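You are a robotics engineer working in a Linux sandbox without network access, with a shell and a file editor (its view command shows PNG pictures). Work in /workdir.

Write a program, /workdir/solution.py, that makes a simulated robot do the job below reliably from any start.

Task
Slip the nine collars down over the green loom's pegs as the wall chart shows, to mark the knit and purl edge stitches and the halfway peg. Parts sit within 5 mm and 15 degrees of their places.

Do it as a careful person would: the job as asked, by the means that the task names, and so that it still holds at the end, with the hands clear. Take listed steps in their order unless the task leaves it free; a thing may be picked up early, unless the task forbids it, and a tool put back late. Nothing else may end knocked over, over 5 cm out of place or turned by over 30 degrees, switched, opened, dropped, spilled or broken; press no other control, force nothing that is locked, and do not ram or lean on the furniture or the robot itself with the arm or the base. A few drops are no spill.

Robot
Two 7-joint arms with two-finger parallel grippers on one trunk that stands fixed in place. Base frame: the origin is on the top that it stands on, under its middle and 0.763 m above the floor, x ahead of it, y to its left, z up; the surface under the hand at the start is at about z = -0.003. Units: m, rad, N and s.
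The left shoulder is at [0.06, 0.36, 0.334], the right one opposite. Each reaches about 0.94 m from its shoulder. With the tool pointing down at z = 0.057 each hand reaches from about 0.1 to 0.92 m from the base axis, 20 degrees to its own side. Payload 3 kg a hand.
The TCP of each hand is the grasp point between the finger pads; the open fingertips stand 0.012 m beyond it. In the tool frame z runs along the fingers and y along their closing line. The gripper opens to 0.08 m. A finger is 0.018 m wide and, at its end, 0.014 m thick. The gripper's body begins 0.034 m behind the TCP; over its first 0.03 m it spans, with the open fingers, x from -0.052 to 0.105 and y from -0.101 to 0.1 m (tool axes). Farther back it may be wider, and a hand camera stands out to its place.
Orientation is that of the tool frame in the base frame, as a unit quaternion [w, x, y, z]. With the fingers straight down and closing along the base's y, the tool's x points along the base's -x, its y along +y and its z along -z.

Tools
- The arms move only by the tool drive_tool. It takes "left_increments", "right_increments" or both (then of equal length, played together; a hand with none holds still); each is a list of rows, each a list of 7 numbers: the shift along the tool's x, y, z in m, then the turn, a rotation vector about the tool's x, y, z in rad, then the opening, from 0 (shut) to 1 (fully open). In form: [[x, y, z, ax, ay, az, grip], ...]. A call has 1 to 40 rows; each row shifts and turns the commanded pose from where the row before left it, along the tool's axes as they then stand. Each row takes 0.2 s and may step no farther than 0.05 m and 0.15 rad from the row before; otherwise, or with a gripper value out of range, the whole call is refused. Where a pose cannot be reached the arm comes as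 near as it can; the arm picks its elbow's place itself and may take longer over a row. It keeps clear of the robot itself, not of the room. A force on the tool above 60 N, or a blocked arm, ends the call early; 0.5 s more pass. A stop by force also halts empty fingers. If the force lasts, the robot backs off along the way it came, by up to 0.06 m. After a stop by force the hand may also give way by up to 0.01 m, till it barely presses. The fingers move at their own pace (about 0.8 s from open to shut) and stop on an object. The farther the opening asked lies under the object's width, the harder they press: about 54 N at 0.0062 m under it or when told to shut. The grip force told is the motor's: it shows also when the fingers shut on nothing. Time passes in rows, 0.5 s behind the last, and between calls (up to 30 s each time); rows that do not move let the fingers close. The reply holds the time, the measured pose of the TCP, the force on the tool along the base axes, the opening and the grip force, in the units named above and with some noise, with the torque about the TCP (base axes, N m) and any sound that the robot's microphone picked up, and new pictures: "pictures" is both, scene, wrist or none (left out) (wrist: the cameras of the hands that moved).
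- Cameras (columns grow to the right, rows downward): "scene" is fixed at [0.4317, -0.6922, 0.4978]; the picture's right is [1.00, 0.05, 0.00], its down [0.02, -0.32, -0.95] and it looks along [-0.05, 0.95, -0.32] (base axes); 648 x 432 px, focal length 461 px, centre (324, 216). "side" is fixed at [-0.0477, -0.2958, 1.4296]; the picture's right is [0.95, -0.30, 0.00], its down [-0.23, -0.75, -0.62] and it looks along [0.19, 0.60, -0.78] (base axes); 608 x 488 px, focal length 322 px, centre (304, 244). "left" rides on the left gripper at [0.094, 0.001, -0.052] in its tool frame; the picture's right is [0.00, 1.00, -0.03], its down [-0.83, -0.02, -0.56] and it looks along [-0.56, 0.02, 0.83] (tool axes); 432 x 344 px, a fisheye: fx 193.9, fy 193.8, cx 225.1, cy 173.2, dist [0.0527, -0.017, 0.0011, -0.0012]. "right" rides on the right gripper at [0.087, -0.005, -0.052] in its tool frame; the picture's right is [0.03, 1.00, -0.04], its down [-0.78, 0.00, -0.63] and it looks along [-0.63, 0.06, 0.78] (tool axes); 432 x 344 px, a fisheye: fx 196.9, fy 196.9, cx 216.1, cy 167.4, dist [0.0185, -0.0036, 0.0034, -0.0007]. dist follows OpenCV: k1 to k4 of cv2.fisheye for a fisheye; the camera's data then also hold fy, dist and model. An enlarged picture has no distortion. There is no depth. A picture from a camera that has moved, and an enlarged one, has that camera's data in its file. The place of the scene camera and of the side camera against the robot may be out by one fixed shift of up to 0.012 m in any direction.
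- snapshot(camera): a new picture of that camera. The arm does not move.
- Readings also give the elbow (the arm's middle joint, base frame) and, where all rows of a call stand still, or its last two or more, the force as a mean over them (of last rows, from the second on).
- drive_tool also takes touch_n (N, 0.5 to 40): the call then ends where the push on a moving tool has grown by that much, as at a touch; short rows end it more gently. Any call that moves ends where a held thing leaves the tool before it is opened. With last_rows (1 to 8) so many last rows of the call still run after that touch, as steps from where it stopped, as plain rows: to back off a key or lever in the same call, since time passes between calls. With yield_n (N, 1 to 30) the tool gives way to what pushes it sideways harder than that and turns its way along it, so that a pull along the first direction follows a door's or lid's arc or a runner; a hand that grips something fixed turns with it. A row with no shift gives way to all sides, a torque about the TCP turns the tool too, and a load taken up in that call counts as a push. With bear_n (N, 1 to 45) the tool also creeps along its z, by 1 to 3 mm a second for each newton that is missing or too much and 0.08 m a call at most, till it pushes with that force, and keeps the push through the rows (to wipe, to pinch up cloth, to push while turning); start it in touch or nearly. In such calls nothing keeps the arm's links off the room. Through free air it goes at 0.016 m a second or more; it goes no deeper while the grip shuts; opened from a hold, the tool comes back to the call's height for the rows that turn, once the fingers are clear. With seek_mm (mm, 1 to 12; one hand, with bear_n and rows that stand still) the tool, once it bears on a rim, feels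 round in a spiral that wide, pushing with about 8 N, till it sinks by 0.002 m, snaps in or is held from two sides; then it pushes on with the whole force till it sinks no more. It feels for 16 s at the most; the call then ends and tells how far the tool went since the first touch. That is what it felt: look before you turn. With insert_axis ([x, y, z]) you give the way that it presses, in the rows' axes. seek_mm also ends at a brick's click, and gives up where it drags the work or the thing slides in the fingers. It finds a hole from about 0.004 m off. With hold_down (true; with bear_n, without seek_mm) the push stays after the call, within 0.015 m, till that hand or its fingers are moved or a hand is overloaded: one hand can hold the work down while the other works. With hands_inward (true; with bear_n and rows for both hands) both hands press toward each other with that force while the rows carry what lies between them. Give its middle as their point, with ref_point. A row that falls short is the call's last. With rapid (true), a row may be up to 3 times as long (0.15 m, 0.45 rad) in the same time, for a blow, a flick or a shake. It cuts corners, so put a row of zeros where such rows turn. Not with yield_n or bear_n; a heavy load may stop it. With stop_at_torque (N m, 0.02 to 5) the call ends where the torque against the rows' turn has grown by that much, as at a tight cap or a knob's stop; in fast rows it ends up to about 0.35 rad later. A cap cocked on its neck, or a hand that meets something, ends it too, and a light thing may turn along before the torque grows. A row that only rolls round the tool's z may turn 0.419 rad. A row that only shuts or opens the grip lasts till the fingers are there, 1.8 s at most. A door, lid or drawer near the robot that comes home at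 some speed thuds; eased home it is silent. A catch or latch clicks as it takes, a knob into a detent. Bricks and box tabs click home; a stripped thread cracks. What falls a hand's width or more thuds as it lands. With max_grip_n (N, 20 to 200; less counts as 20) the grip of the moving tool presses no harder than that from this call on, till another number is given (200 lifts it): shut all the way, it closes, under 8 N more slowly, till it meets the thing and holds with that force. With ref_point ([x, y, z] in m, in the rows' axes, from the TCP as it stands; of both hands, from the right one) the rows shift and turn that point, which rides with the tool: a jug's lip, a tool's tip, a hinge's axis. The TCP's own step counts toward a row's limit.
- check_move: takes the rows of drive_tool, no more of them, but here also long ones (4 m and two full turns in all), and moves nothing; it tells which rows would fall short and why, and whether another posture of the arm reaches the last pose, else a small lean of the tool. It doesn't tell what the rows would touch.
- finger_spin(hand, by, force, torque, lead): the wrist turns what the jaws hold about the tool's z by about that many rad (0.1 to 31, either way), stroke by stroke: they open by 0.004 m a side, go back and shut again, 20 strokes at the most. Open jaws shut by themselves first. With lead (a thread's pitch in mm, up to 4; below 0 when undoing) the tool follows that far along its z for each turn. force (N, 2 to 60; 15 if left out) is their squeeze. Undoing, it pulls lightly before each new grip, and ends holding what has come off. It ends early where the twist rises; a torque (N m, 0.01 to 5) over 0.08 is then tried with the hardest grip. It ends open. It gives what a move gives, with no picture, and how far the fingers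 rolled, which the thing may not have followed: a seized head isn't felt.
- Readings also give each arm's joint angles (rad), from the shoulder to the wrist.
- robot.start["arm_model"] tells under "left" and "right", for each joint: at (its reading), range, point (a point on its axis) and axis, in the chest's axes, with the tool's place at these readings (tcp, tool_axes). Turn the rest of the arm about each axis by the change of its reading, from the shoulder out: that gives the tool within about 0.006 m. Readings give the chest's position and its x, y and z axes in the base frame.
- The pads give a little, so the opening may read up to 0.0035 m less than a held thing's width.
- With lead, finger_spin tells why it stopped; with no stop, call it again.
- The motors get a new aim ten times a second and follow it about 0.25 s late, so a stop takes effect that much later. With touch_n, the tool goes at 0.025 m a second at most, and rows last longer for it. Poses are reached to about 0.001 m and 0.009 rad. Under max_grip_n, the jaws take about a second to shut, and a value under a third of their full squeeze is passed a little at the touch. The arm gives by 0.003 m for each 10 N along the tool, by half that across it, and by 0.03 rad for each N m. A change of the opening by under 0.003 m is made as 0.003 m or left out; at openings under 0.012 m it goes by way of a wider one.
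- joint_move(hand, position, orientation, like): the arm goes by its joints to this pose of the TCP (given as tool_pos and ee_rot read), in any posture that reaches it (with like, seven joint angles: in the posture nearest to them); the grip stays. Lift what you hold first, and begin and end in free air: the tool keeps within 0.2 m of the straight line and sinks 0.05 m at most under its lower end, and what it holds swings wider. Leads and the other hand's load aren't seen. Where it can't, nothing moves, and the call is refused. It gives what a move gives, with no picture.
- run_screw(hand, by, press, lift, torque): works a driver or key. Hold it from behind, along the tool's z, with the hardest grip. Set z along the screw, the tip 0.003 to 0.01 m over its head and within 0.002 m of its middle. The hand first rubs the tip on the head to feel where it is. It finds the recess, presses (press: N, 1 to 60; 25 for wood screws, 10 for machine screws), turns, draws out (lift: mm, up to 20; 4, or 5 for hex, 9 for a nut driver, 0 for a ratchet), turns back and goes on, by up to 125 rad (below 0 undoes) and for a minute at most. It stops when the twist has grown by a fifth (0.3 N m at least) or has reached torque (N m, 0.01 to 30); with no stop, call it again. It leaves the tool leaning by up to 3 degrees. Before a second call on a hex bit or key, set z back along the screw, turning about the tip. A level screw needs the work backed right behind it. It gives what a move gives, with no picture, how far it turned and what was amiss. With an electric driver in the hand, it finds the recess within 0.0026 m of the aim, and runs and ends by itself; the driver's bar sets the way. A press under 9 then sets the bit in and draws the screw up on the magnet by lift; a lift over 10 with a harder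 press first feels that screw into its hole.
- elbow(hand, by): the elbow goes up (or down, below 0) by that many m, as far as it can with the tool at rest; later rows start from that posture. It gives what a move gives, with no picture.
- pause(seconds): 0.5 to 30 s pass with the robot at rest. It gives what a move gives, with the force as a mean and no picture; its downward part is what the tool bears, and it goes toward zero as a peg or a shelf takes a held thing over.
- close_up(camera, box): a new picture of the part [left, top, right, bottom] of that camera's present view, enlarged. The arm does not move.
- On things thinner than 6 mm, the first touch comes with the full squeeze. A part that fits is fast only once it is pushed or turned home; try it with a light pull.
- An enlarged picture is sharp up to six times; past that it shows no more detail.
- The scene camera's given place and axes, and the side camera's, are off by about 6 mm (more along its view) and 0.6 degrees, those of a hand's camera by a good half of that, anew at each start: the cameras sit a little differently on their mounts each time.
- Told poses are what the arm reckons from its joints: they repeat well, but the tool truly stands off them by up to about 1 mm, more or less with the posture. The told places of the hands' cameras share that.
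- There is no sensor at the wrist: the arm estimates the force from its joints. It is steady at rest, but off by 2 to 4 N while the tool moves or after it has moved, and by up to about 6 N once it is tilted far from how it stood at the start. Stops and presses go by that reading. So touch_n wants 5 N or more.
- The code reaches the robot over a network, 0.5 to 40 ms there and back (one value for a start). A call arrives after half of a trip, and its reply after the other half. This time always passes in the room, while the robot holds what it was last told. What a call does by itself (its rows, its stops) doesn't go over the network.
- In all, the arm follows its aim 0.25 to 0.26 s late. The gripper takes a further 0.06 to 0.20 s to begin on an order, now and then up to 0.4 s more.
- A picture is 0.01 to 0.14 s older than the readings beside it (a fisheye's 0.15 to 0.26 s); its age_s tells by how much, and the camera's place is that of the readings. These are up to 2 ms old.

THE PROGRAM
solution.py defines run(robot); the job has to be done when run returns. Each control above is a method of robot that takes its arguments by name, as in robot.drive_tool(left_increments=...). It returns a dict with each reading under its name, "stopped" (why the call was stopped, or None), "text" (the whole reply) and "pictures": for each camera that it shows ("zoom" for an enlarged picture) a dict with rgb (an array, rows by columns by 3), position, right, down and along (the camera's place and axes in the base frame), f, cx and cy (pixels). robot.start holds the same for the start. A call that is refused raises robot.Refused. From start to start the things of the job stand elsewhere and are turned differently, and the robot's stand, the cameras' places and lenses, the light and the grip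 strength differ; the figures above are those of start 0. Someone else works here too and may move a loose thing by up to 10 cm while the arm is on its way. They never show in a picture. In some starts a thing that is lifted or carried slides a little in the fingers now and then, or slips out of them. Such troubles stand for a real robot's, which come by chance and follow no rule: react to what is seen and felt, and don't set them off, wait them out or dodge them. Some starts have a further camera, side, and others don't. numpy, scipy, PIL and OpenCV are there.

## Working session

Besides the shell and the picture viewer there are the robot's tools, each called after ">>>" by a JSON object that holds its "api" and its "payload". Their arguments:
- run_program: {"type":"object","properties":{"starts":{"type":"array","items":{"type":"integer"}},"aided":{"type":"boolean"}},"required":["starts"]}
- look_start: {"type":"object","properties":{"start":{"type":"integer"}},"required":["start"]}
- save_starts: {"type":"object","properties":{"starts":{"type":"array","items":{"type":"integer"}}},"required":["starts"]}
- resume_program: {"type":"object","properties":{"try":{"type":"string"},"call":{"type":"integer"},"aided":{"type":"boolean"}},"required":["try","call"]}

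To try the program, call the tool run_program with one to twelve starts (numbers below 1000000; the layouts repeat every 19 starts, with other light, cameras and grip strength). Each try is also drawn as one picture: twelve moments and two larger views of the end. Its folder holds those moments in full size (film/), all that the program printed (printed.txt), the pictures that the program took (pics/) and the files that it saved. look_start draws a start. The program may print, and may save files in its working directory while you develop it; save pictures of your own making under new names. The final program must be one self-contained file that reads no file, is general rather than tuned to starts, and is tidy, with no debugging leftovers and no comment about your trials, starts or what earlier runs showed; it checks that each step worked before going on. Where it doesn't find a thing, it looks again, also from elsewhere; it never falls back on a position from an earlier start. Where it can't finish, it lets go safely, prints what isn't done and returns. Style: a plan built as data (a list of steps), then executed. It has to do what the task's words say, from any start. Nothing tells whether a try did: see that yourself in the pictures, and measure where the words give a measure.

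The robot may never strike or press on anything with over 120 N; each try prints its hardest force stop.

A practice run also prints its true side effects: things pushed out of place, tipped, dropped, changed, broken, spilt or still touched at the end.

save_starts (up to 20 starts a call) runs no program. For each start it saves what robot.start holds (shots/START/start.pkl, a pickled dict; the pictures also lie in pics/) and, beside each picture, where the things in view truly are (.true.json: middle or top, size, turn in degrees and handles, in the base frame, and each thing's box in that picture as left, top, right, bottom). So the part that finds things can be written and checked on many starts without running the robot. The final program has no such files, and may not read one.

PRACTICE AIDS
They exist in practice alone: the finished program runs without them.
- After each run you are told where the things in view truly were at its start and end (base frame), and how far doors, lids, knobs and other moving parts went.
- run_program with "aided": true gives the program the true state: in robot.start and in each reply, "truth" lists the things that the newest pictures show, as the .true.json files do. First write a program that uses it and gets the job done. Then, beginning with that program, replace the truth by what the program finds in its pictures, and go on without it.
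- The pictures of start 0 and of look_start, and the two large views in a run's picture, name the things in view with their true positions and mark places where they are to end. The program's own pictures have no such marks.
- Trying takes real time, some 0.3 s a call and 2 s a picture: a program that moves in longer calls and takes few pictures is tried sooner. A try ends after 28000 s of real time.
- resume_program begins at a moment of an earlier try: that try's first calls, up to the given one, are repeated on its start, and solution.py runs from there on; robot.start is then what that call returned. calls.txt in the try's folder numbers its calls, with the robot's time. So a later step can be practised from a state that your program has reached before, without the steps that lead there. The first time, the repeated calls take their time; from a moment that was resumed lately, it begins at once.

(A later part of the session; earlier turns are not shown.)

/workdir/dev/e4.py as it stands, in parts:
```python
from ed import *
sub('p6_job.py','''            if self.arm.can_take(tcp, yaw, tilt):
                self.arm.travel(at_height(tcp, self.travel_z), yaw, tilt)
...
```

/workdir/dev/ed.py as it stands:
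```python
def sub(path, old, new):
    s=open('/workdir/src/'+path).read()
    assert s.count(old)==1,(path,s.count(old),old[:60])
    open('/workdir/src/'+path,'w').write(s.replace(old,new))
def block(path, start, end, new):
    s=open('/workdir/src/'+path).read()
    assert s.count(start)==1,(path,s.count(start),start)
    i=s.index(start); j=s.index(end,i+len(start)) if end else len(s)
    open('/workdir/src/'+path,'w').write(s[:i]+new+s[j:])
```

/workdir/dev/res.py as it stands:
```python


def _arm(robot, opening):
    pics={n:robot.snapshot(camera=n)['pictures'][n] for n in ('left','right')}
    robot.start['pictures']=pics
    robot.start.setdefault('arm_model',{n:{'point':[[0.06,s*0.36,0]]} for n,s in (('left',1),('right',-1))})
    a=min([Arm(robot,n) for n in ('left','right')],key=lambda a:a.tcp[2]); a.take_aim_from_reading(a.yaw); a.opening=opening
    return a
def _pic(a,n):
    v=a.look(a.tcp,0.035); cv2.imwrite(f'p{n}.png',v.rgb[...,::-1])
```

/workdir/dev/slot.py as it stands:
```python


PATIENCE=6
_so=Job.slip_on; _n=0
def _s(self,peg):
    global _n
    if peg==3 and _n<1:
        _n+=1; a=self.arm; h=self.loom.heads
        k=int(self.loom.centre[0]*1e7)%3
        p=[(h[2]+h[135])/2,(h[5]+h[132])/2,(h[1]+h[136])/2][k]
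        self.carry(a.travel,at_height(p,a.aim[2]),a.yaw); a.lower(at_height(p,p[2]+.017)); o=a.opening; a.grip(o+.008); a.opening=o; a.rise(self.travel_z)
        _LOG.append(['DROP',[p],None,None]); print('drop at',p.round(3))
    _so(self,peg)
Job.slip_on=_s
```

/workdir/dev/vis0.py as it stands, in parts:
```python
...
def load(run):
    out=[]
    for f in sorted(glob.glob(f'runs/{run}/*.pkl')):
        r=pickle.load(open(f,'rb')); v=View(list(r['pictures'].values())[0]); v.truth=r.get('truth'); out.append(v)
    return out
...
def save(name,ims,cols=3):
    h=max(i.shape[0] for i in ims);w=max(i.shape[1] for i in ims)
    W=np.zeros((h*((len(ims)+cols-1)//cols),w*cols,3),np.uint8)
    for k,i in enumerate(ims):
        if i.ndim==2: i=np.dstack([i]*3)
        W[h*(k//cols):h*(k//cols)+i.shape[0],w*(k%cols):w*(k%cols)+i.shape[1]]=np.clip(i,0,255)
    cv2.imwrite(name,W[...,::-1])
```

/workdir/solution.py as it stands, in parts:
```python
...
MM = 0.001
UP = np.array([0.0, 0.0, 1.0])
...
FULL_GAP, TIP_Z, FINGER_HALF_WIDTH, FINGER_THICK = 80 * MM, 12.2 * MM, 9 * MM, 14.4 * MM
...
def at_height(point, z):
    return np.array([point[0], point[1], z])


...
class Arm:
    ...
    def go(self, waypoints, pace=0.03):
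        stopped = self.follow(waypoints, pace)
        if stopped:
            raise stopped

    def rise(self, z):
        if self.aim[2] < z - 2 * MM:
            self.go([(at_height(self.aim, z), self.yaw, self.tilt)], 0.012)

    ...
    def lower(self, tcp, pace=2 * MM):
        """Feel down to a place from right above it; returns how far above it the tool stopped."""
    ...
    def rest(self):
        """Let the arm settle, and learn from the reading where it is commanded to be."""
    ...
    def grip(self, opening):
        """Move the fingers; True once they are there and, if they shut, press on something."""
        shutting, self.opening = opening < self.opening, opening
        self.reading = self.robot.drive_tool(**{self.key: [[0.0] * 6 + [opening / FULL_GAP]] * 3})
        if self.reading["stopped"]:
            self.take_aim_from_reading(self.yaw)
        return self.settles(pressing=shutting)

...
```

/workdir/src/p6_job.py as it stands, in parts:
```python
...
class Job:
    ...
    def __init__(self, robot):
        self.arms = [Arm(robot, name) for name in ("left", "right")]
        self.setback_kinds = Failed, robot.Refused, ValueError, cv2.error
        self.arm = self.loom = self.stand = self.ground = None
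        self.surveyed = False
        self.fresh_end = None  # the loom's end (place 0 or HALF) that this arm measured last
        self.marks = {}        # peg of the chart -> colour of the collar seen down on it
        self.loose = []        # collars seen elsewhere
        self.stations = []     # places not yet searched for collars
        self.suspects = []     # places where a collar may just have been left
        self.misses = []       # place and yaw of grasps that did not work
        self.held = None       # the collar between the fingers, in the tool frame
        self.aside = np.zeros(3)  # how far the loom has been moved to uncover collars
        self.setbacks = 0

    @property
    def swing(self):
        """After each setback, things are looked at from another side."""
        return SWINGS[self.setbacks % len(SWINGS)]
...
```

>>> {"api": "resume_program", "payload": {"try": "043_start3", "call": 528}}

```text
start 3: the program ran to its end; ended at 673 s after 25 calls; force stops 0; side effects: none; picture: runs/045_start3/film.png
truly, at the start (base frame, m): serpentine knitting loom middle [0.376, 0.052, 0.014], turned -87.0 degrees; bead jar lid middle [0.716, -0.247, 0.086], turned -111.0 degrees; bead jar middle [0.716, -0.247, 0.044], turned -111.0 degrees; leftover yarn middle [0.645, -0.415, 0.016]; lamp key middle [0.499, -0.239, 0.01], slid to -0.0 (shut 0.0, open 0.001); spot key middle [0.482, -0.253, 0.01], slid to -0.0 (shut 0.0, open 0.001); lamp remote middle [0.502, -0.235, 0.003], turned -141.0 degrees; pencil middle [0.642, 0.059, 0.001], turned -6.0 degrees; pattern sheet middle [0.644, 0.221, -0.003], its own corners [[0.559, 0.317, -0.003], [0.582, 0.108, -0.003], [0.729, 0.124, -0.003], [0.706, 0.333, -0.003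]], 100% lying open; hook pot middle [0.697, -0.017, 0.043], turned -90.0 degrees; crochet hook middle [0.574, -0.049, 0.0], turned -107.0 degrees; winder spindle middle [0.689, -0.573, 0.077], turned to 0.0 degrees (shut 0.0, open 360.0); crochet hook middle [0.637, -0.116, 0.001], turned -83.0 degrees; notions dish middle [0.747, -0.139, 0.013], turned -87.0 degrees; knitted swatch middle [0.327, -0.424, 0.002], its own corners [[0.22, -0.334, 0.002], [0.229, -0.52, 0.003], [0.426, -0.511, 0.002], [0.417, -0.325, 0.002]], 100% lying open; yarn cake middle [0.546, -0.614, 0.024], turned 147.0 degrees
truly, at the end (base frame, m): serpentine knitting loom middle [0.401, 0.077, 0.014], turned -88.0 degrees; knit peg collar middle [0.321, -0.124, 0.036], turned 85.0 degrees; purl peg collar middle [0.353, -0.006, 0.013], turned -57.0 degrees; knit peg collar middle [0.355, -0.023, 0.011], turned -96.0 degrees; purl peg collar middle [0.38, 0.008, 0.011], turned 90.0 degrees; knit peg collar middle [0.38, -0.009, 0.011], turned -92.0 degrees; purl peg collar middle [0.208, -0.123, 0.012], turned -48.0 degrees; knit peg collar middle [0.353, 0.01, 0.011], turned -84.0 degrees; purl peg collar middle [0.357, -0.04, 0.011], turned 54.0 degrees; halfway peg collar middle [0.22, -0.053, 0.012], turned 42.0 degrees; collar stand middle [0.232, -0.075, 0.008], turned -92.0 degrees; oval stitch marker middle [0.231, -0.249, -0.002], turned -91.0 degrees; coil stitch marker middle [0.221, -0.245, -0.002], turned -58.0 degrees; ring stitch marker middle [0.212, -0.302, -0.002], turned -54.0 degrees; lamp remote middle [0.502, -0.235, 0.003], turned -141.0 degrees; crochet hook middle [0.574, -0.049, 0.0], turned -107.0 degrees
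truly, parts that move: lamp key slides from 0 (shut) to 1 (open) mm: -0 at the start, -0 to -0 on the way, -0 at the end; spot key slides from 0 (shut) to 1 (open) mm: -0 at the start, -0 to -0 on the way, -0 at the end; winder spindle turns from 0 (shut) to 360 (open) degrees: 0 at the start, 0 to 0 on the way, 0 at the end
```

```bash
cd /workdir; cat > dev/pp.py <<'EOF'
import sys,glob,cv2,numpy as np
from vis0 import save
ims=[]
for f in sorted(glob.glob(sys.argv[1]+'/p[0-9]*.png')):
    im=cv2.imread(f)[...,::-1]; im=np.clip(255*(im/255.)**.5*1.15,0,255).astype(np.uint8)
    im=cv2.resize(im,(300,300),interpolation=cv2.INTER_AREA); cv2.putText(im,f.split('/')[-1],(3,14),0,.5,(255,0,0)); ims.append(im)
save('v/a.png',ims,3)
EOF
python3 dev/pp.py runs/045_start3
```

```text
(no output)
```

View /workdir/v/a.png

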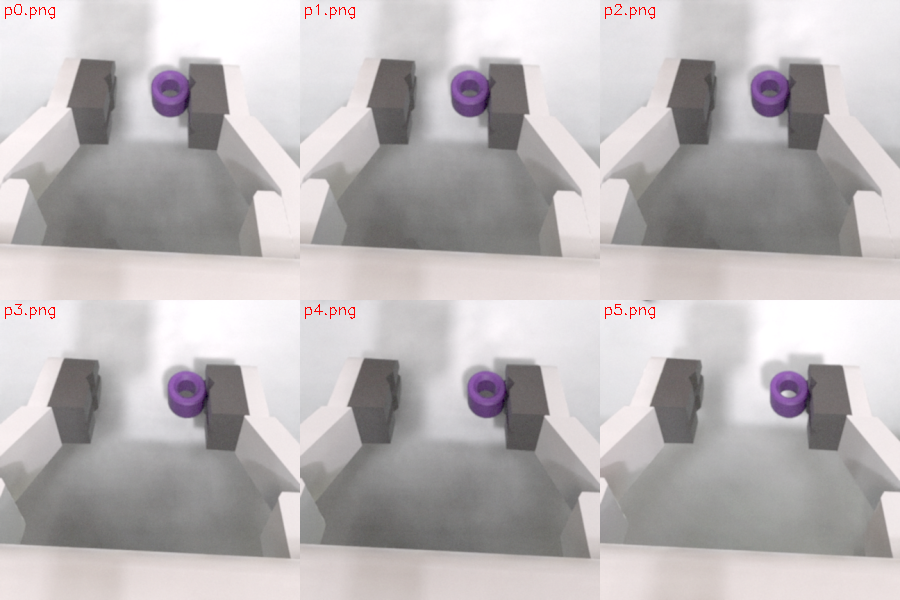

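```bash
cd /workdir; cat src/p*.py dev/res.py > solution.py; cat >> solution.py <<'EOF'
def run(robot):
    a=_arm(robot,0.0223)
    a.grip(.0098); a.grip(.0223); _pic(a,0)
    g=a.opening/FULL_GAP
    up=UP@a.axes
    r=robot.drive_tool(**{a.key:[[*(d*up),0,0,0,g] for d in (.04,0,-.04,0,.04,0,-.04,0)]},rapid=True); a.resting=False; _pic(a,1)
    a.grip(.06); a.grip(.0223); _pic(a,2)
    a.go([(a.aim,a.yaw,0.0)]); _pic(a,3)
    print(a.lower(at_height(a.aim,-.004+TIP_Z))); _pic(a,4)
    a.grip(.03)
    a.rise(a.aim[2]+.02); _pic(a,5)
EOF
```

```text
(no output)
```

>>> {"api": "resume_program", "payload": {"try": "043_start3", "call": 528}}

```text
start 3: the program ran to its end; ended at 685 s after 34 calls; force stops 0; side effects: the hand isn't clear of collar; picture: runs/046_start3/film.png
truly, at the start (base frame, m): serpentine knitting loom middle [0.376, 0.052, 0.014], turned -87.0 degrees; bead jar lid middle [0.716, -0.247, 0.086], turned -111.0 degrees; bead jar middle [0.716, -0.247, 0.044], turned -111.0 degrees; leftover yarn middle [0.645, -0.415, 0.016]; lamp key middle [0.499, -0.239, 0.01], slid to -0.0 (shut 0.0, open 0.001); spot key middle [0.482, -0.253, 0.01], slid to -0.0 (shut 0.0, open 0.001); lamp remote middle [0.502, -0.235, 0.003], turned -141.0 degrees; pencil middle [0.642, 0.059, 0.001], turned -6.0 degrees; pattern sheet middle [0.644, 0.221, -0.003], its own corners [[0.559, 0.317, -0.003], [0.582, 0.108, -0.003], [0.729, 0.124, -0.003], [0.706, 0.333, -0.003]], 100% lying open; hook pot middle [0.697, -0.017, 0.043], turned -90.0 degrees; crochet hook middle [0.574, -0.049, 0.0], turned -107.0 degrees; winder spindle middle [0.689, -0.573, 0.077], turned to 0.0 degrees (shut 0.0, open 360.0); crochet hook middle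 [0.637, -0.116, 0.001], turned -83.0 degrees; notions dish middle [0.747, -0.139, 0.013], turned -87.0 degrees; knitted swatch middle [0.327, -0.424, 0.002], its own corners [[0.22, -0.334, 0.002], [0.229, -0.52, 0.003], [0.426, -0.511, 0.002], [0.417, -0.325, 0.002]], 100% lying open; yarn cake middle [0.546, -0.614, 0.024], turned 147.0 degrees
truly, at the end (base frame, m): serpentine knitting loom middle [0.401, 0.077, 0.014], turned -88.0 degrees; knit peg collar middle [0.33, -0.147, 0.003], turned -6.0 degrees; purl peg collar middle [0.353, -0.006, 0.013], turned -57.0 degrees; knit peg collar middle [0.355, -0.023, 0.011], turned -96.0 degrees; purl peg collar middle [0.38, 0.008, 0.011], turned 90.0 degrees; knit peg collar middle [0.38, -0.009, 0.011], turned -92.0 degrees; purl peg collar middle [0.208, -0.123, 0.012], turned -48.0 degrees; knit peg collar middle [0.353, 0.01, 0.011], turned -84.0 degrees; purl peg collar middle [0.357, -0.04, 0.011], turned 54.0 degrees; halfway peg collar middle [0.22, -0.053, 0.012], turned 42.0 degrees; collar stand middle [0.232, -0.075, 0.008], turned -92.0 degrees; oval stitch marker middle [0.231, -0.249, -0.002], turned -91.0 degrees; coil stitch marker middle [0.221, -0.245, -0.002], turned -58.0 degrees; ring stitch marker middle [0.305, -0.301, -0.002], turned 10.0 degrees; ring stitch marker middle [0.267, -0.297, -0.002], turned -68.0 degrees; ring stitch marker middle [0.212, -0.302, -0.002], turned -54.0 degrees
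truly, parts that move: lamp key slides from 0 (shut) to 1 (open) mm: -0 at the start, -0 to -0 on the way, -0 at the end; spot key slides from 0 (shut) to 1 (open) mm: -0 at the start, -0 to -0 on the way, -0 at the end; winder spindle turns from 0 (shut) to 360 (open) degrees: 0 at the start, 0 to 0 on the way, 0 at the end
0.0015000000000000013
```

```bash
cd /workdir; python3 dev/pp.py runs/046_start3
```

```text
(no output)
```

View /workdir/v/a.png

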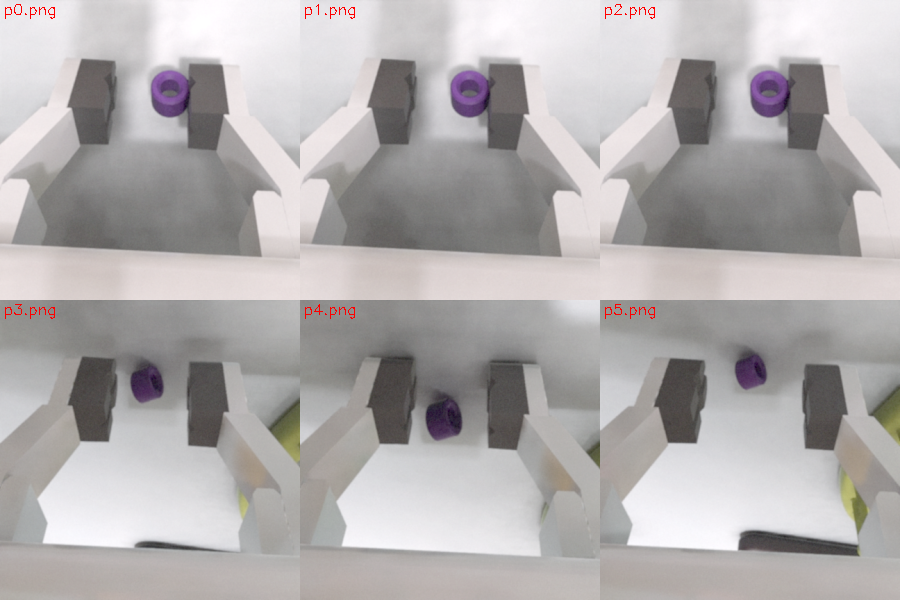

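```bash
cd /workdir; python3 - <<'EOF'
import sys; sys.path.insert(0,'/workdir/dev')
from ed import *
sub('p6_job.py','''                self.held = None
                self.arm.rise(self.travel_z)
                return
''','''                self.held = None
                if tilt:  # a collar that clings to a pad falls once the hand is upright again
                    self.arm.go([(self.arm.aim + 3 * MM * UP, yaw, 0.0)])
                    self.arm.rest()
                self.arm.rise(self.travel_z)
                return
''')
EOF
cat src/p*.py > solution.py
cat > /tmp/d.py <<'EOF'
import pickle,glob,numpy as np
nat=0; 
for f in sorted(glob.glob('runs/*/log.pkl')):
    try: L=pickle.load(open(f,'rb'))
    except Exception: continue
    drop=any(e[0]=='DROP' for e in L)
    picks=[e[1][1][2] for e in L if e[0]=='pick']
    ly=[(p['centre']*1000).round() for p in picks if abs(p['axis'][2])<np.cos(.3)]
    if not drop and picks:
        nat+=1
        if ly: print(f.split('/')[1],len(picks),ly)
print(nat)
EOF
python3 /tmp/d.py | cut -c1-200
```

```text
015_start4 8 [array([ 133., -112.,   -0.])]
016_start4 10 [array([ 133., -112.,   -0.])]
016_start9 14 [array([161., 162.,  -3.])]
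020_start9 6 [array([161., 162.,  -4.])]
028_start9 10 [array([161., 162.,  -4.])]
031_start23 11 [array([ 129., -119.,   -1.]), array([ 249., -166.,   -1.])]
032_start42 10 [array([ 136., -112.,   -0.])]
032_start47 10 [array([160., 162.,  -4.])]
35
```

```bash
cd /workdir; grep -n -A4 "clings to a pad" src/p6_job.py; cat src/p*.py dev/wrap.py dev/slot.py > solution.py
```

```text
392:                if tilt:  # a collar that clings to a pad falls once the hand is upright again
393-                    self.arm.go([(self.arm.aim + 3 * MM * UP, yaw, 0.0)])
394-                    self.arm.rest()
395-                self.arm.rise(self.travel_z)
396-                return
```

>>> {"api": "run_program", "payload": {"starts": [3,7,4,9]}}

```text
start 3: the program ran to its end; ended at 790 s after 655 calls; force stops 0; side effects: none; picture: runs/047_start3/film.png
truly, at the start (base frame, m): serpentine knitting loom middle [0.376, 0.052, 0.014], turned -87.0 degrees; bead jar lid middle [0.716, -0.247, 0.086], turned -111.0 degrees; bead jar middle [0.716, -0.247, 0.044], turned -111.0 degrees; leftover yarn middle [0.645, -0.415, 0.016]; lamp key middle [0.499, -0.239, 0.01], slid to -0.0 (shut 0.0, open 0.001); spot key middle [0.482, -0.253, 0.01], slid to -0.0 (shut 0.0, open 0.001); lamp remote middle [0.502, -0.235, 0.003], turned -141.0 degrees; pencil middle [0.642, 0.059, 0.001], turned -6.0 degrees; pattern sheet middle [0.644, 0.221, -0.003], its own corners [[0.559, 0.317, -0.003], [0.582, 0.108, -0.003], [0.729, 0.124, -0.003], [0.706, 0.333, -0.003]], 100% lying open; hook pot middle [0.697, -0.017, 0.043], turned -90.0 degrees; crochet hook middle [0.574, -0.049, 0.0], turned -107.0 degrees; winder spindle middle [0.689, -0.573, 0.077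], turned to 0.0 degrees (shut 0.0, open 360.0); crochet hook middle [0.637, -0.116, 0.001], turned -83.0 degrees; notions dish middle [0.747, -0.139, 0.013], turned -87.0 degrees; knitted swatch middle [0.327, -0.424, 0.002], its own corners [[0.22, -0.334, 0.002], [0.229, -0.52, 0.003], [0.426, -0.511, 0.002], [0.417, -0.325, 0.002]], 100% lying open; yarn cake middle [0.546, -0.614, 0.024], turned 147.0 degrees
truly, at the end (base frame, m): serpentine knitting loom middle [0.373, 0.052, 0.014], turned -88.0 degrees; knit peg collar middle [0.326, -0.047, 0.011], turned -180.0 degrees; purl peg collar middle [0.324, -0.03, 0.013], turned -62.0 degrees; knit peg collar middle [0.35, 0.001, 0.011], turned -44.0 degrees; purl peg collar middle [0.351, -0.016, 0.011], turned 105.0 degrees; knit peg collar middle [0.351, -0.033, 0.011], turned -91.0 degrees; purl peg collar middle [0.339, 0.012, 0.011], turned -16.0 degrees; knit peg collar middle [0.324, -0.014, 0.011], turned -113.0 degrees; purl peg collar middle [0.328, -0.064, 0.011], turned 52.0 degrees; pencil middle [0.642, 0.059, 0.001], turned -6.0 degrees; crochet hook middle [0.574, -0.049, 0.0], turned -107.0 degrees; pattern sheet middle [0.644, 0.221, -0.003], its own corners [[0.559, 0.317, -0.003], [0.582, 0.108, -0.003], [0.729, 0.124, -0.003], [0.706, 0.333, -0.003]], 100% lying open; hook pot middle [0.697, -0.017, 0.043], turned -90.0 degrees; collar stand middle [0.232, -0.075, 0.008], turned -92.0 degrees; crochet hook middle [0.637, -0.116, 0.001], turned -83.0 degrees; loom hook middle [0.275, 0.395, 0.002], turned 18.0 degrees
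truly, parts that move: lamp key slides from 0 (shut) to 1 (open) mm: -0 at the start, -0 to -0 on the way, -0 at the end; spot key slides from 0 (shut) to 1 (open) mm: -0 at the start, -0 to -0 on the way, -0 at the end; winder spindle turns from 0 (shut) to 360 (open) degrees: 0 at the start, 0 to 0 on the way, 0 at the end; yarn scale tare button slides from 0 (shut) to 2 (open) mm: -0 at the start, -0 to -0 on the way, -0 at the end; count key slides from 0 (shut) to 1 (open) mm: -0 at the start, -0 to -0 on the way, -0 at the end; notions box lid turns from 0 (shut) to 115 (open) degrees: -0 at the start, -0 to -0 on the way, -0 at the end
drop at [ 0.348 -0.074  0.027]
Setback (knit collar on peg 3): the collar does not show between the fingers
Setback (knit collar on peg 136): the loom had to be moved away from the collar
All nine collars are down on their pegs.

start 7: the program ran to its end; ended at 862 s after 710 calls; force stops 0; side effects: none; picture: runs/047_start7/film.png
truly, at the start (base frame, m): serpentine knitting loom middle [0.352, 0.186, 0.013], turned -87.0 degrees; knit peg collar middle [0.227, 0.13, 0.012], turned -97.0 degrees; purl peg collar middle [0.26, 0.031, 0.012], turned 153.0 degrees; knit peg collar middle [0.242, 0.016, 0.012], turned -95.0 degrees; purl peg collar middle [0.181, 0.125, 0.001], turned 98.0 degrees; knit peg collar middle [0.228, 0.043, 0.012], turned -179.0 degrees; purl peg collar middle [0.182, 0.151, 0.001], turned 32.0 degrees; knit peg collar middle [0.265, 0.091, 0.012], turned 155.0 degrees; purl peg collar middle [0.227, 0.097, 0.012], turned -146.0 degrees; halfway peg collar middle [0.236, 0.071, 0.012], turned -100.0 degrees; bead jar lid middle [0.7, -0.075, 0.086], turned -95.0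 degrees; bead jar middle [0.7, -0.075, 0.043], turned -95.0 degrees; notions dish middle [0.704, 0.028, 0.013], turned -118.0 degrees; hook pot middle [0.712, 0.159, 0.046], turned -78.0 degrees; crochet hook middle [0.617, 0.074, 0.001], turned -91.0 degrees; crochet hook middle [0.583, 0.057, 0.0], turned -86.0 degrees
truly, at the end (base frame, m): serpentine knitting loom middle [0.355, 0.188, 0.013], turned -86.0 degrees; knit peg collar middle [0.335, 0.102, 0.011], turned -131.0 degrees; purl peg collar middle [0.309, 0.103, 0.013], turned -159.0 degrees; knit peg collar middle [0.334, 0.135, 0.011], turned 1.0 degrees; purl peg collar middle [0.335, 0.118, 0.011], turned -169.0 degrees; knit peg collar middle [0.308, 0.12, 0.011], turned -127.0 degrees; purl peg collar middle [0.313, 0.069, 0.011], turned 26.0 degrees; knit peg collar middle [0.311, 0.087, 0.011], turned -77.0 degrees; purl peg collar middle [0.322, 0.146, 0.011], turned -140.0 degrees; halfway peg collar middle [0.401, 0.238, 0.011], turned -101.0 degrees; crochet hook middle [0.583, 0.057, 0.0], turned -86.0 degrees; crochet hook middle [0.617, 0.074, 0.001], turned -91.0 degrees; collar stand middle [0.24, 0.075, 0.008], turned -84.0 degrees; pencil middle [0.65, 0.247, 0.001], turned 0.0 degrees; hook pot middle [0.712, 0.159, 0.046], turned -78.0 degrees; lamp remote middle [0.489, -0.127, 0.003], turned -96.0 degrees
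truly, parts that move: lamp key slides from 0 (shut) to 1 (open) mm: -0 at the start, -0 to -0 on the way, -0 at the end; spot key slides from 0 (shut) to 1 (open) mm: -0 at the start, -0 to -0 on the way, -0 at the end; reset key slides from 0 (shut) to 1 (open) mm: -0 at the start, -0 to -0 on the way, -0 at the end; count key slides from 0 (shut) to 1 (open) mm: -0 at the start, -0 to -0 on the way, -0 at the end
drop at [0.319 0.109 0.028]
Setback (knit collar on peg 3): the collar does not show between the fingers
Setback (knit collar on peg 136): the loom had to be moved away from the collar
Setback (halfway collar on peg 69): the collar has moved between the fingers
All nine collars are down on their pegs.

start 4: the program ran to its end; ended at 923 s after 727 calls; force stops 0; side effects: none; picture: runs/047_start4/film.png
truly, at the start (base frame, m): serpentine knitting loom middle [0.313, 0.097, 0.013], turned -88.0 degrees; bead jar lid middle [0.673, -0.17, 0.084], turned -92.0 degrees; pattern sheet middle [0.599, 0.279, -0.005], its own corners [[0.514, 0.375, -0.005], [0.537, 0.166, -0.005], [0.684, 0.182, -0.005], [0.661, 0.391, -0.005]], 100% lying open; bead jar middle [0.673, -0.17, 0.041], turned -92.0 degrees; lamp key middle [0.511, -0.208, 0.007], slid to -0.0 (shut 0.0, open 0.001); lamp remote middle [0.514, -0.204, 0.001], turned -137.0 degrees; spot key middle [0.495, -0.223, 0.007], slid to -0.0 (shut 0.0, open 0.001); pencil middle [0.622, 0.132, -0.001], turned -1.0 degrees; crochet hook middle [0.596, -0.053, -0.001], turned -78.0 degrees; notions dish middle [0.682, -0.068, 0.011], turned -88.0 degrees; crochet hook middle [0.541, -0.01, -0.002], turned -83.0 degrees; hook pot middle [0.678, 0.042, 0.042], turned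 -88.0 degrees; leftover yarn middle [0.576, -0.348, 0.013]; ring stitch marker middle [0.266, -0.242, -0.004], turned -73.0 degrees; coil stitch marker middle [0.26, 0.006, 0.007], turned -88.0 degrees; winder spindle middle [0.645, -0.515, 0.075], turned to 0.0 degrees (shut 0.0, open 360.0)
truly, at the end (base frame, m): serpentine knitting loom middle [0.313, 0.099, 0.013], turned -88.0 degrees; knit peg collar middle [0.262, -0.011, 0.01], turned 152.0 degrees; purl peg collar middle [0.289, 0.023, 0.01], turned 8.0 degrees; knit peg collar middle [0.26, 0.026, 0.01], turned 170.0 degrees; purl peg collar middle [0.26, 0.007, 0.012], turned -91.0 degrees; knit peg collar middle [0.289, 0.005, 0.01], turned -172.0 degrees; purl peg collar middle [0.264, -0.029, 0.01], turned 101.0 degrees; knit peg collar middle [0.289, 0.041, 0.01], turned -1.0 degrees; purl peg collar middle [0.276, 0.054, 0.01], turned -7.0 degrees; crochet hook middle [0.541, -0.01, -0.002], turned -83.0 degrees; pencil middle [0.622, 0.132, -0.001], turned -1.0 degrees; hook pot middle [0.678, 0.042, 0.042], turned -88.0 degrees; crochet hook middle [0.596, -0.053, -0.001], turned -78.0 degrees; pattern sheet middle [0.599, 0.279, -0.005], its own corners [[0.514, 0.375, -0.005], [0.537, 0.166, -0.005], [0.684, 0.182, -0.005], [0.661, 0.391, -0.005]], 100% lying open; collar stand middle [0.188, -0.029, 0.006], turned -84.0 degrees; notions dish middle [0.682, -0.068, 0.011], turned -88.0 degrees
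truly, parts that move: lamp key slides from 0 (shut) to 1 (open) mm: -0 at the start, -0 to -0 on the way, -0 at the end; spot key slides from 0 (shut) to 1 (open) mm: -0 at the start, -0 to -0 on the way, -0 at the end; winder spindle turns from 0 (shut) to 360 (open) degrees: 0 at the start, 0 to 0 on the way, 0 at the end; count key slides from 0 (shut) to 1 (open) mm: -0 at the start, -0 to -0 on the way, -0 at the end; yarn scale tare button slides from 0 (shut) to 2 (open) mm: -0 at the start, -0 to -0 on the way, -0 at the end
drop at [0.273 0.032 0.027]
Setback (knit collar on peg 3): the collar does not show between the fingers
Setback (knit collar on peg 136): the loom had to be moved away from the collar
All nine collars are down on their pegs.

start 9: the program ran to its end; ended at 1519 s after 1068 calls; force stops 0; side effects: none; picture: runs/047_start9/film.png
truly, at the start (base frame, m): serpentine knitting loom middle [0.335, 0.245, 0.009], turned -81.0 degrees; knit peg collar middle [0.201, 0.142, 0.008], turned -64.0 degrees; purl peg collar middle [0.254, 0.071, 0.008], turned 17.0 degrees; knit peg collar middle [0.232, 0.145, 0.008], turned 128.0 degrees; purl peg collar middle [0.207, 0.054, 0.008], turned 156.0 degrees; knit peg collar middle [0.216, 0.079, 0.008], turned 124.0 degrees; purl peg collar middle [0.247, 0.105, 0.008], turned 112.0 degrees; knit peg collar middle [0.191, 0.198, 0.008], turned 121.0 degrees; purl peg collar middle [0.161, 0.162, -0.003], turned -78.0 degrees; halfway peg collar middle [0.19, 0.115, 0.008], turned 48.0 degrees; lamp key middle [0.472, -0.054, 0.004], slid to -0.0 (shut 0.0, open 0.001); bead jar lid middle [0.719, 0.003, 0.08], turned -82.0 degrees; lamp remote middle [0.475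, -0.05, -0.003], turned -132.0 degrees; spot key middle [0.458, -0.07, 0.004], slid to -0.0 (shut 0.0, open 0.001); bead jar middle [0.719, 0.003, 0.037], turned -82.0 degrees; crochet hook middle [0.569, 0.191, -0.006], turned -82.0 degrees
truly, at the end (base frame, m): serpentine knitting loom middle [0.358, 0.27, 0.014], turned -82.0 degrees; knit peg collar middle [0.318, 0.153, 0.016], turned -53.0 degrees; purl peg collar middle [0.321, 0.135, 0.016], turned 18.0 degrees; knit peg collar middle [0.312, 0.19, 0.015], turned 156.0 degrees; purl peg collar middle [0.325, 0.221, 0.014], turned 145.0 degrees; knit peg collar middle [0.343, 0.172, 0.015], turned 138.0 degrees; purl peg collar middle [0.314, 0.173, 0.018], turned 100.0 degrees; knit peg collar middle [0.344, 0.127, -0.005], turned 112.0 degrees; purl peg collar middle [0.341, 0.191, 0.014], turned 10.0 degrees; halfway peg collar middle [0.19, 0.115, 0.008], turned 48.0 degrees; crochet hook middle [0.569, 0.191, -0.006], turned -82.0 degrees; lamp remote middle [0.475, -0.05, -0.003], turned -132.0 degrees; crochet hook middle [0.623, 0.176, -0.005], turned -92.0 degrees; collar stand middle [0.22, 0.125, 0.003], turned -77.0 degrees; pencil middle [0.598, 0.315, -0.005], turned 11.0 degrees; bead jar lid middle [0.719, 0.003, 0.08], turned -82.0 degrees
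truly, parts that move: lamp key slides from 0 (shut) to 1 (open) mm: -0 at the start, -0 to -0 on the way, -0 at the end; spot key slides from 0 (shut) to 1 (open) mm: -0 at the start, -0 to -0 on the way, -0 at the end; reset key slides from 0 (shut) to 1 (open) mm: -0 at the start, -0 to -0 on the way, -0 at the end; count key slides from 0 (shut) to 1 (open) mm: -0 at the start, -0 to -0 on the way, -0 at the end; yarn scale tare button slides from 0 (shut) to 2 (open) mm: -0 at the start, -0 to -0 on the way, -0 at the end; winder spindle turns from 0 (shut) to 360 (open) degrees: 0 at the start, 0 to 0 on the way, 0 at the end; winder crank turns from 0 (shut) to 360 (open) degrees: 0 at the start, 0 to 0 on the way, 0 at the end
drop at [0.32  0.101 0.025]
Setback (knit collar on peg 3): the collar does not show between the fingers
Setback (knit collar on peg 136): the loom had to be moved away from the collar
Setback (knit collar on peg 136): something lies where the loom was to go
Setback (knit collar on peg 136): no loose purple collar is in sight and in reach
Setback (knit collar on peg 136): no loose purple collar is in sight and in reach
Setback (purl collar on peg 137): the fingers met something beside the collar
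Setback (purl collar on peg 137): the fingers met something beside the collar
Not done: knit collar on peg 136; halfway collar on peg 69; loom back in its place; check of the halfway peg; check of the edge pegs
```

```bash
cd /workdir; cat src/p*.py > solution.py; python3 dev/brief.py runs/047* | grep -E "==|F\]|MOVE|HANGS|DOWN" | cut -c1-170
```

```text
== runs/047_start3 (228, 75)
86 p (218,-28,12) mer3.4 lo0.4,0 g9.8:10.5/2 mh-.1,.0,.96 lo0.5,0/3N DROP [348.17 -73.79] >3 [F] mh4.3,.0,.09 DOWN0.0 lo0.5,0 
276 MOVE [27. 21.  0.] lo0.2,1 g25.8:31.2/34! lo0.7,2/35N lo0.4,1/34N 
403 MOVE [-26.61 -21.39  -0.  ] lo0.7,1 g25.8:30.9/35! lo0.6,1/35N lo0.4,1/34N 
== runs/047_start4 (230, 83)
93 p (219,-54,10) mer3.7 lo0.3,-0 g10.9:11.2/2 mh-.1,.0,.99 lo0.2,0/2N DROP [272.86  31.99] >3 [F] mh3.2,-.2,.11 DOWN0.0 lo0.3,-1 
190 pL (133,-112,-0) mer3.6 lo0.2,-1 g10.9:11.6/3 DOWN0.84 lo1.0,1/3N 
287 MOVE [42.  9.  0.] lo0.1,1 g28.4:33.6/31! lo0.6,1/31N lo0.2,1/32N 
315 pL (272,32,-0) mer3.8 lo0.4,-0 g10.9:11.0/1 DOWN0.84 lo1.2,-0/1N 
424 MOVE [-42.25  -8.54  -0.  ] lo0.3,0 g28.4:33.6/31! lo0.2,1/31N lo0.2,1/31N 
== runs/047_start7 (232, 82)
86 p (243,16,13) mer3.1 lo0.4,0 g9.9:9.9/2 mh.6,.0,.89 lo0.4,0/2N DROP [318.72 109.03] >3 [F] mh-4.6,-.2,.31 DOWN0.0 lo0.2,1 
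264 MOVE [36. 12.  0.] lo0.2,1 g25.9:31.3/44! lo0.7,2/44N lo0.5,1/44N 
364 o (236,71,13) mer2.4 [F] lo0.4,1 g9.9:10.1/3 mh.9,-.5,.91 DOWN0.0 lo0.5,0/2N 
403 MOVE [-36.72 -11.83  -0.  ] lo0.3,1 g26.0:31.3/44! lo0.1,1/44N lo0.1,1/44N loom1.9 
== runs/047_start9 (232, 213)
84 p (191,198,8) mer3.8 lo0.3,-1 g11.2:11.5/2 mh-.6,.0,.93 lo0.6,-0/2N DROP [319.63 100.7 ] >3 [F] mh-4.7,-.1,.35 DOWN0.0 lo0.4,1 
220 wL (160,162,-6) mer3.5 lo0.4,-0 g11.2:11.2/2 DOWN0.84 lo0.9,1/2N (none235) 
296 MOVE [24. 27.  0.] lo0.4,1 g29.0:34.3/27! lo0.5,2/27N lo0.2,1/27N 
348 MOVE [-48.15  -6.34   0.  ] [F] lo0.4,-0 g29.0:34.3/27! lo0.7,7/26N STOP  the force on the tool c lo0.9,5/27N STOP  the force on the tool c 
442 w (207,55,8) mer4.0 [F] lo0.3,10 STOP  the force on the tool c 
467 w (207,55,8) mer4.0 [F] lo0.9,9 STOP  the force on the tool c 
```

```bash
cd /workdir; cat src/p*.py | cmp - solution.py && md5sum solution.py && grep -nE "pickle|open\(|imwrite|_LOG|truth" solution.py; awk 'length>100' solution.py | wc -l; tail -22 solution.py
```

```text
5a3121a6aab804ba2e02a42896bd2d0b  solution.py
0
    *(Step(f"{kind} collar on peg {peg}", Job.mark, (peg, COLOURS[kind]))
      for peg, kind in CHART.items()),
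    Step("loom back in its place", Job.put_loom_back, ()),
    Step("check of the halfway peg", Job.check, (HALF,)),
    Step("check of the edge pegs", Job.check, (0,)),
]


def run(robot):
    job = Job(robot)
    for _ in range(ROUNDS):
        undone = [step for step in PLAN if job.setbacks > PATIENCE or not job.attempt(step)]
        if not undone and all(map(job.is_marked, CHART)):
            break
    job.withdraw()
    missing = [f"{kind} collar on peg {peg}" for peg, kind in CHART.items()
               if not job.is_marked(peg)]
    missing += [step.text for step in undone if step.action is not Job.mark]
    if missing:
        print("Not done: " + "; ".join(missing))
    else:
        print("All nine collars are down on their pegs.")
```

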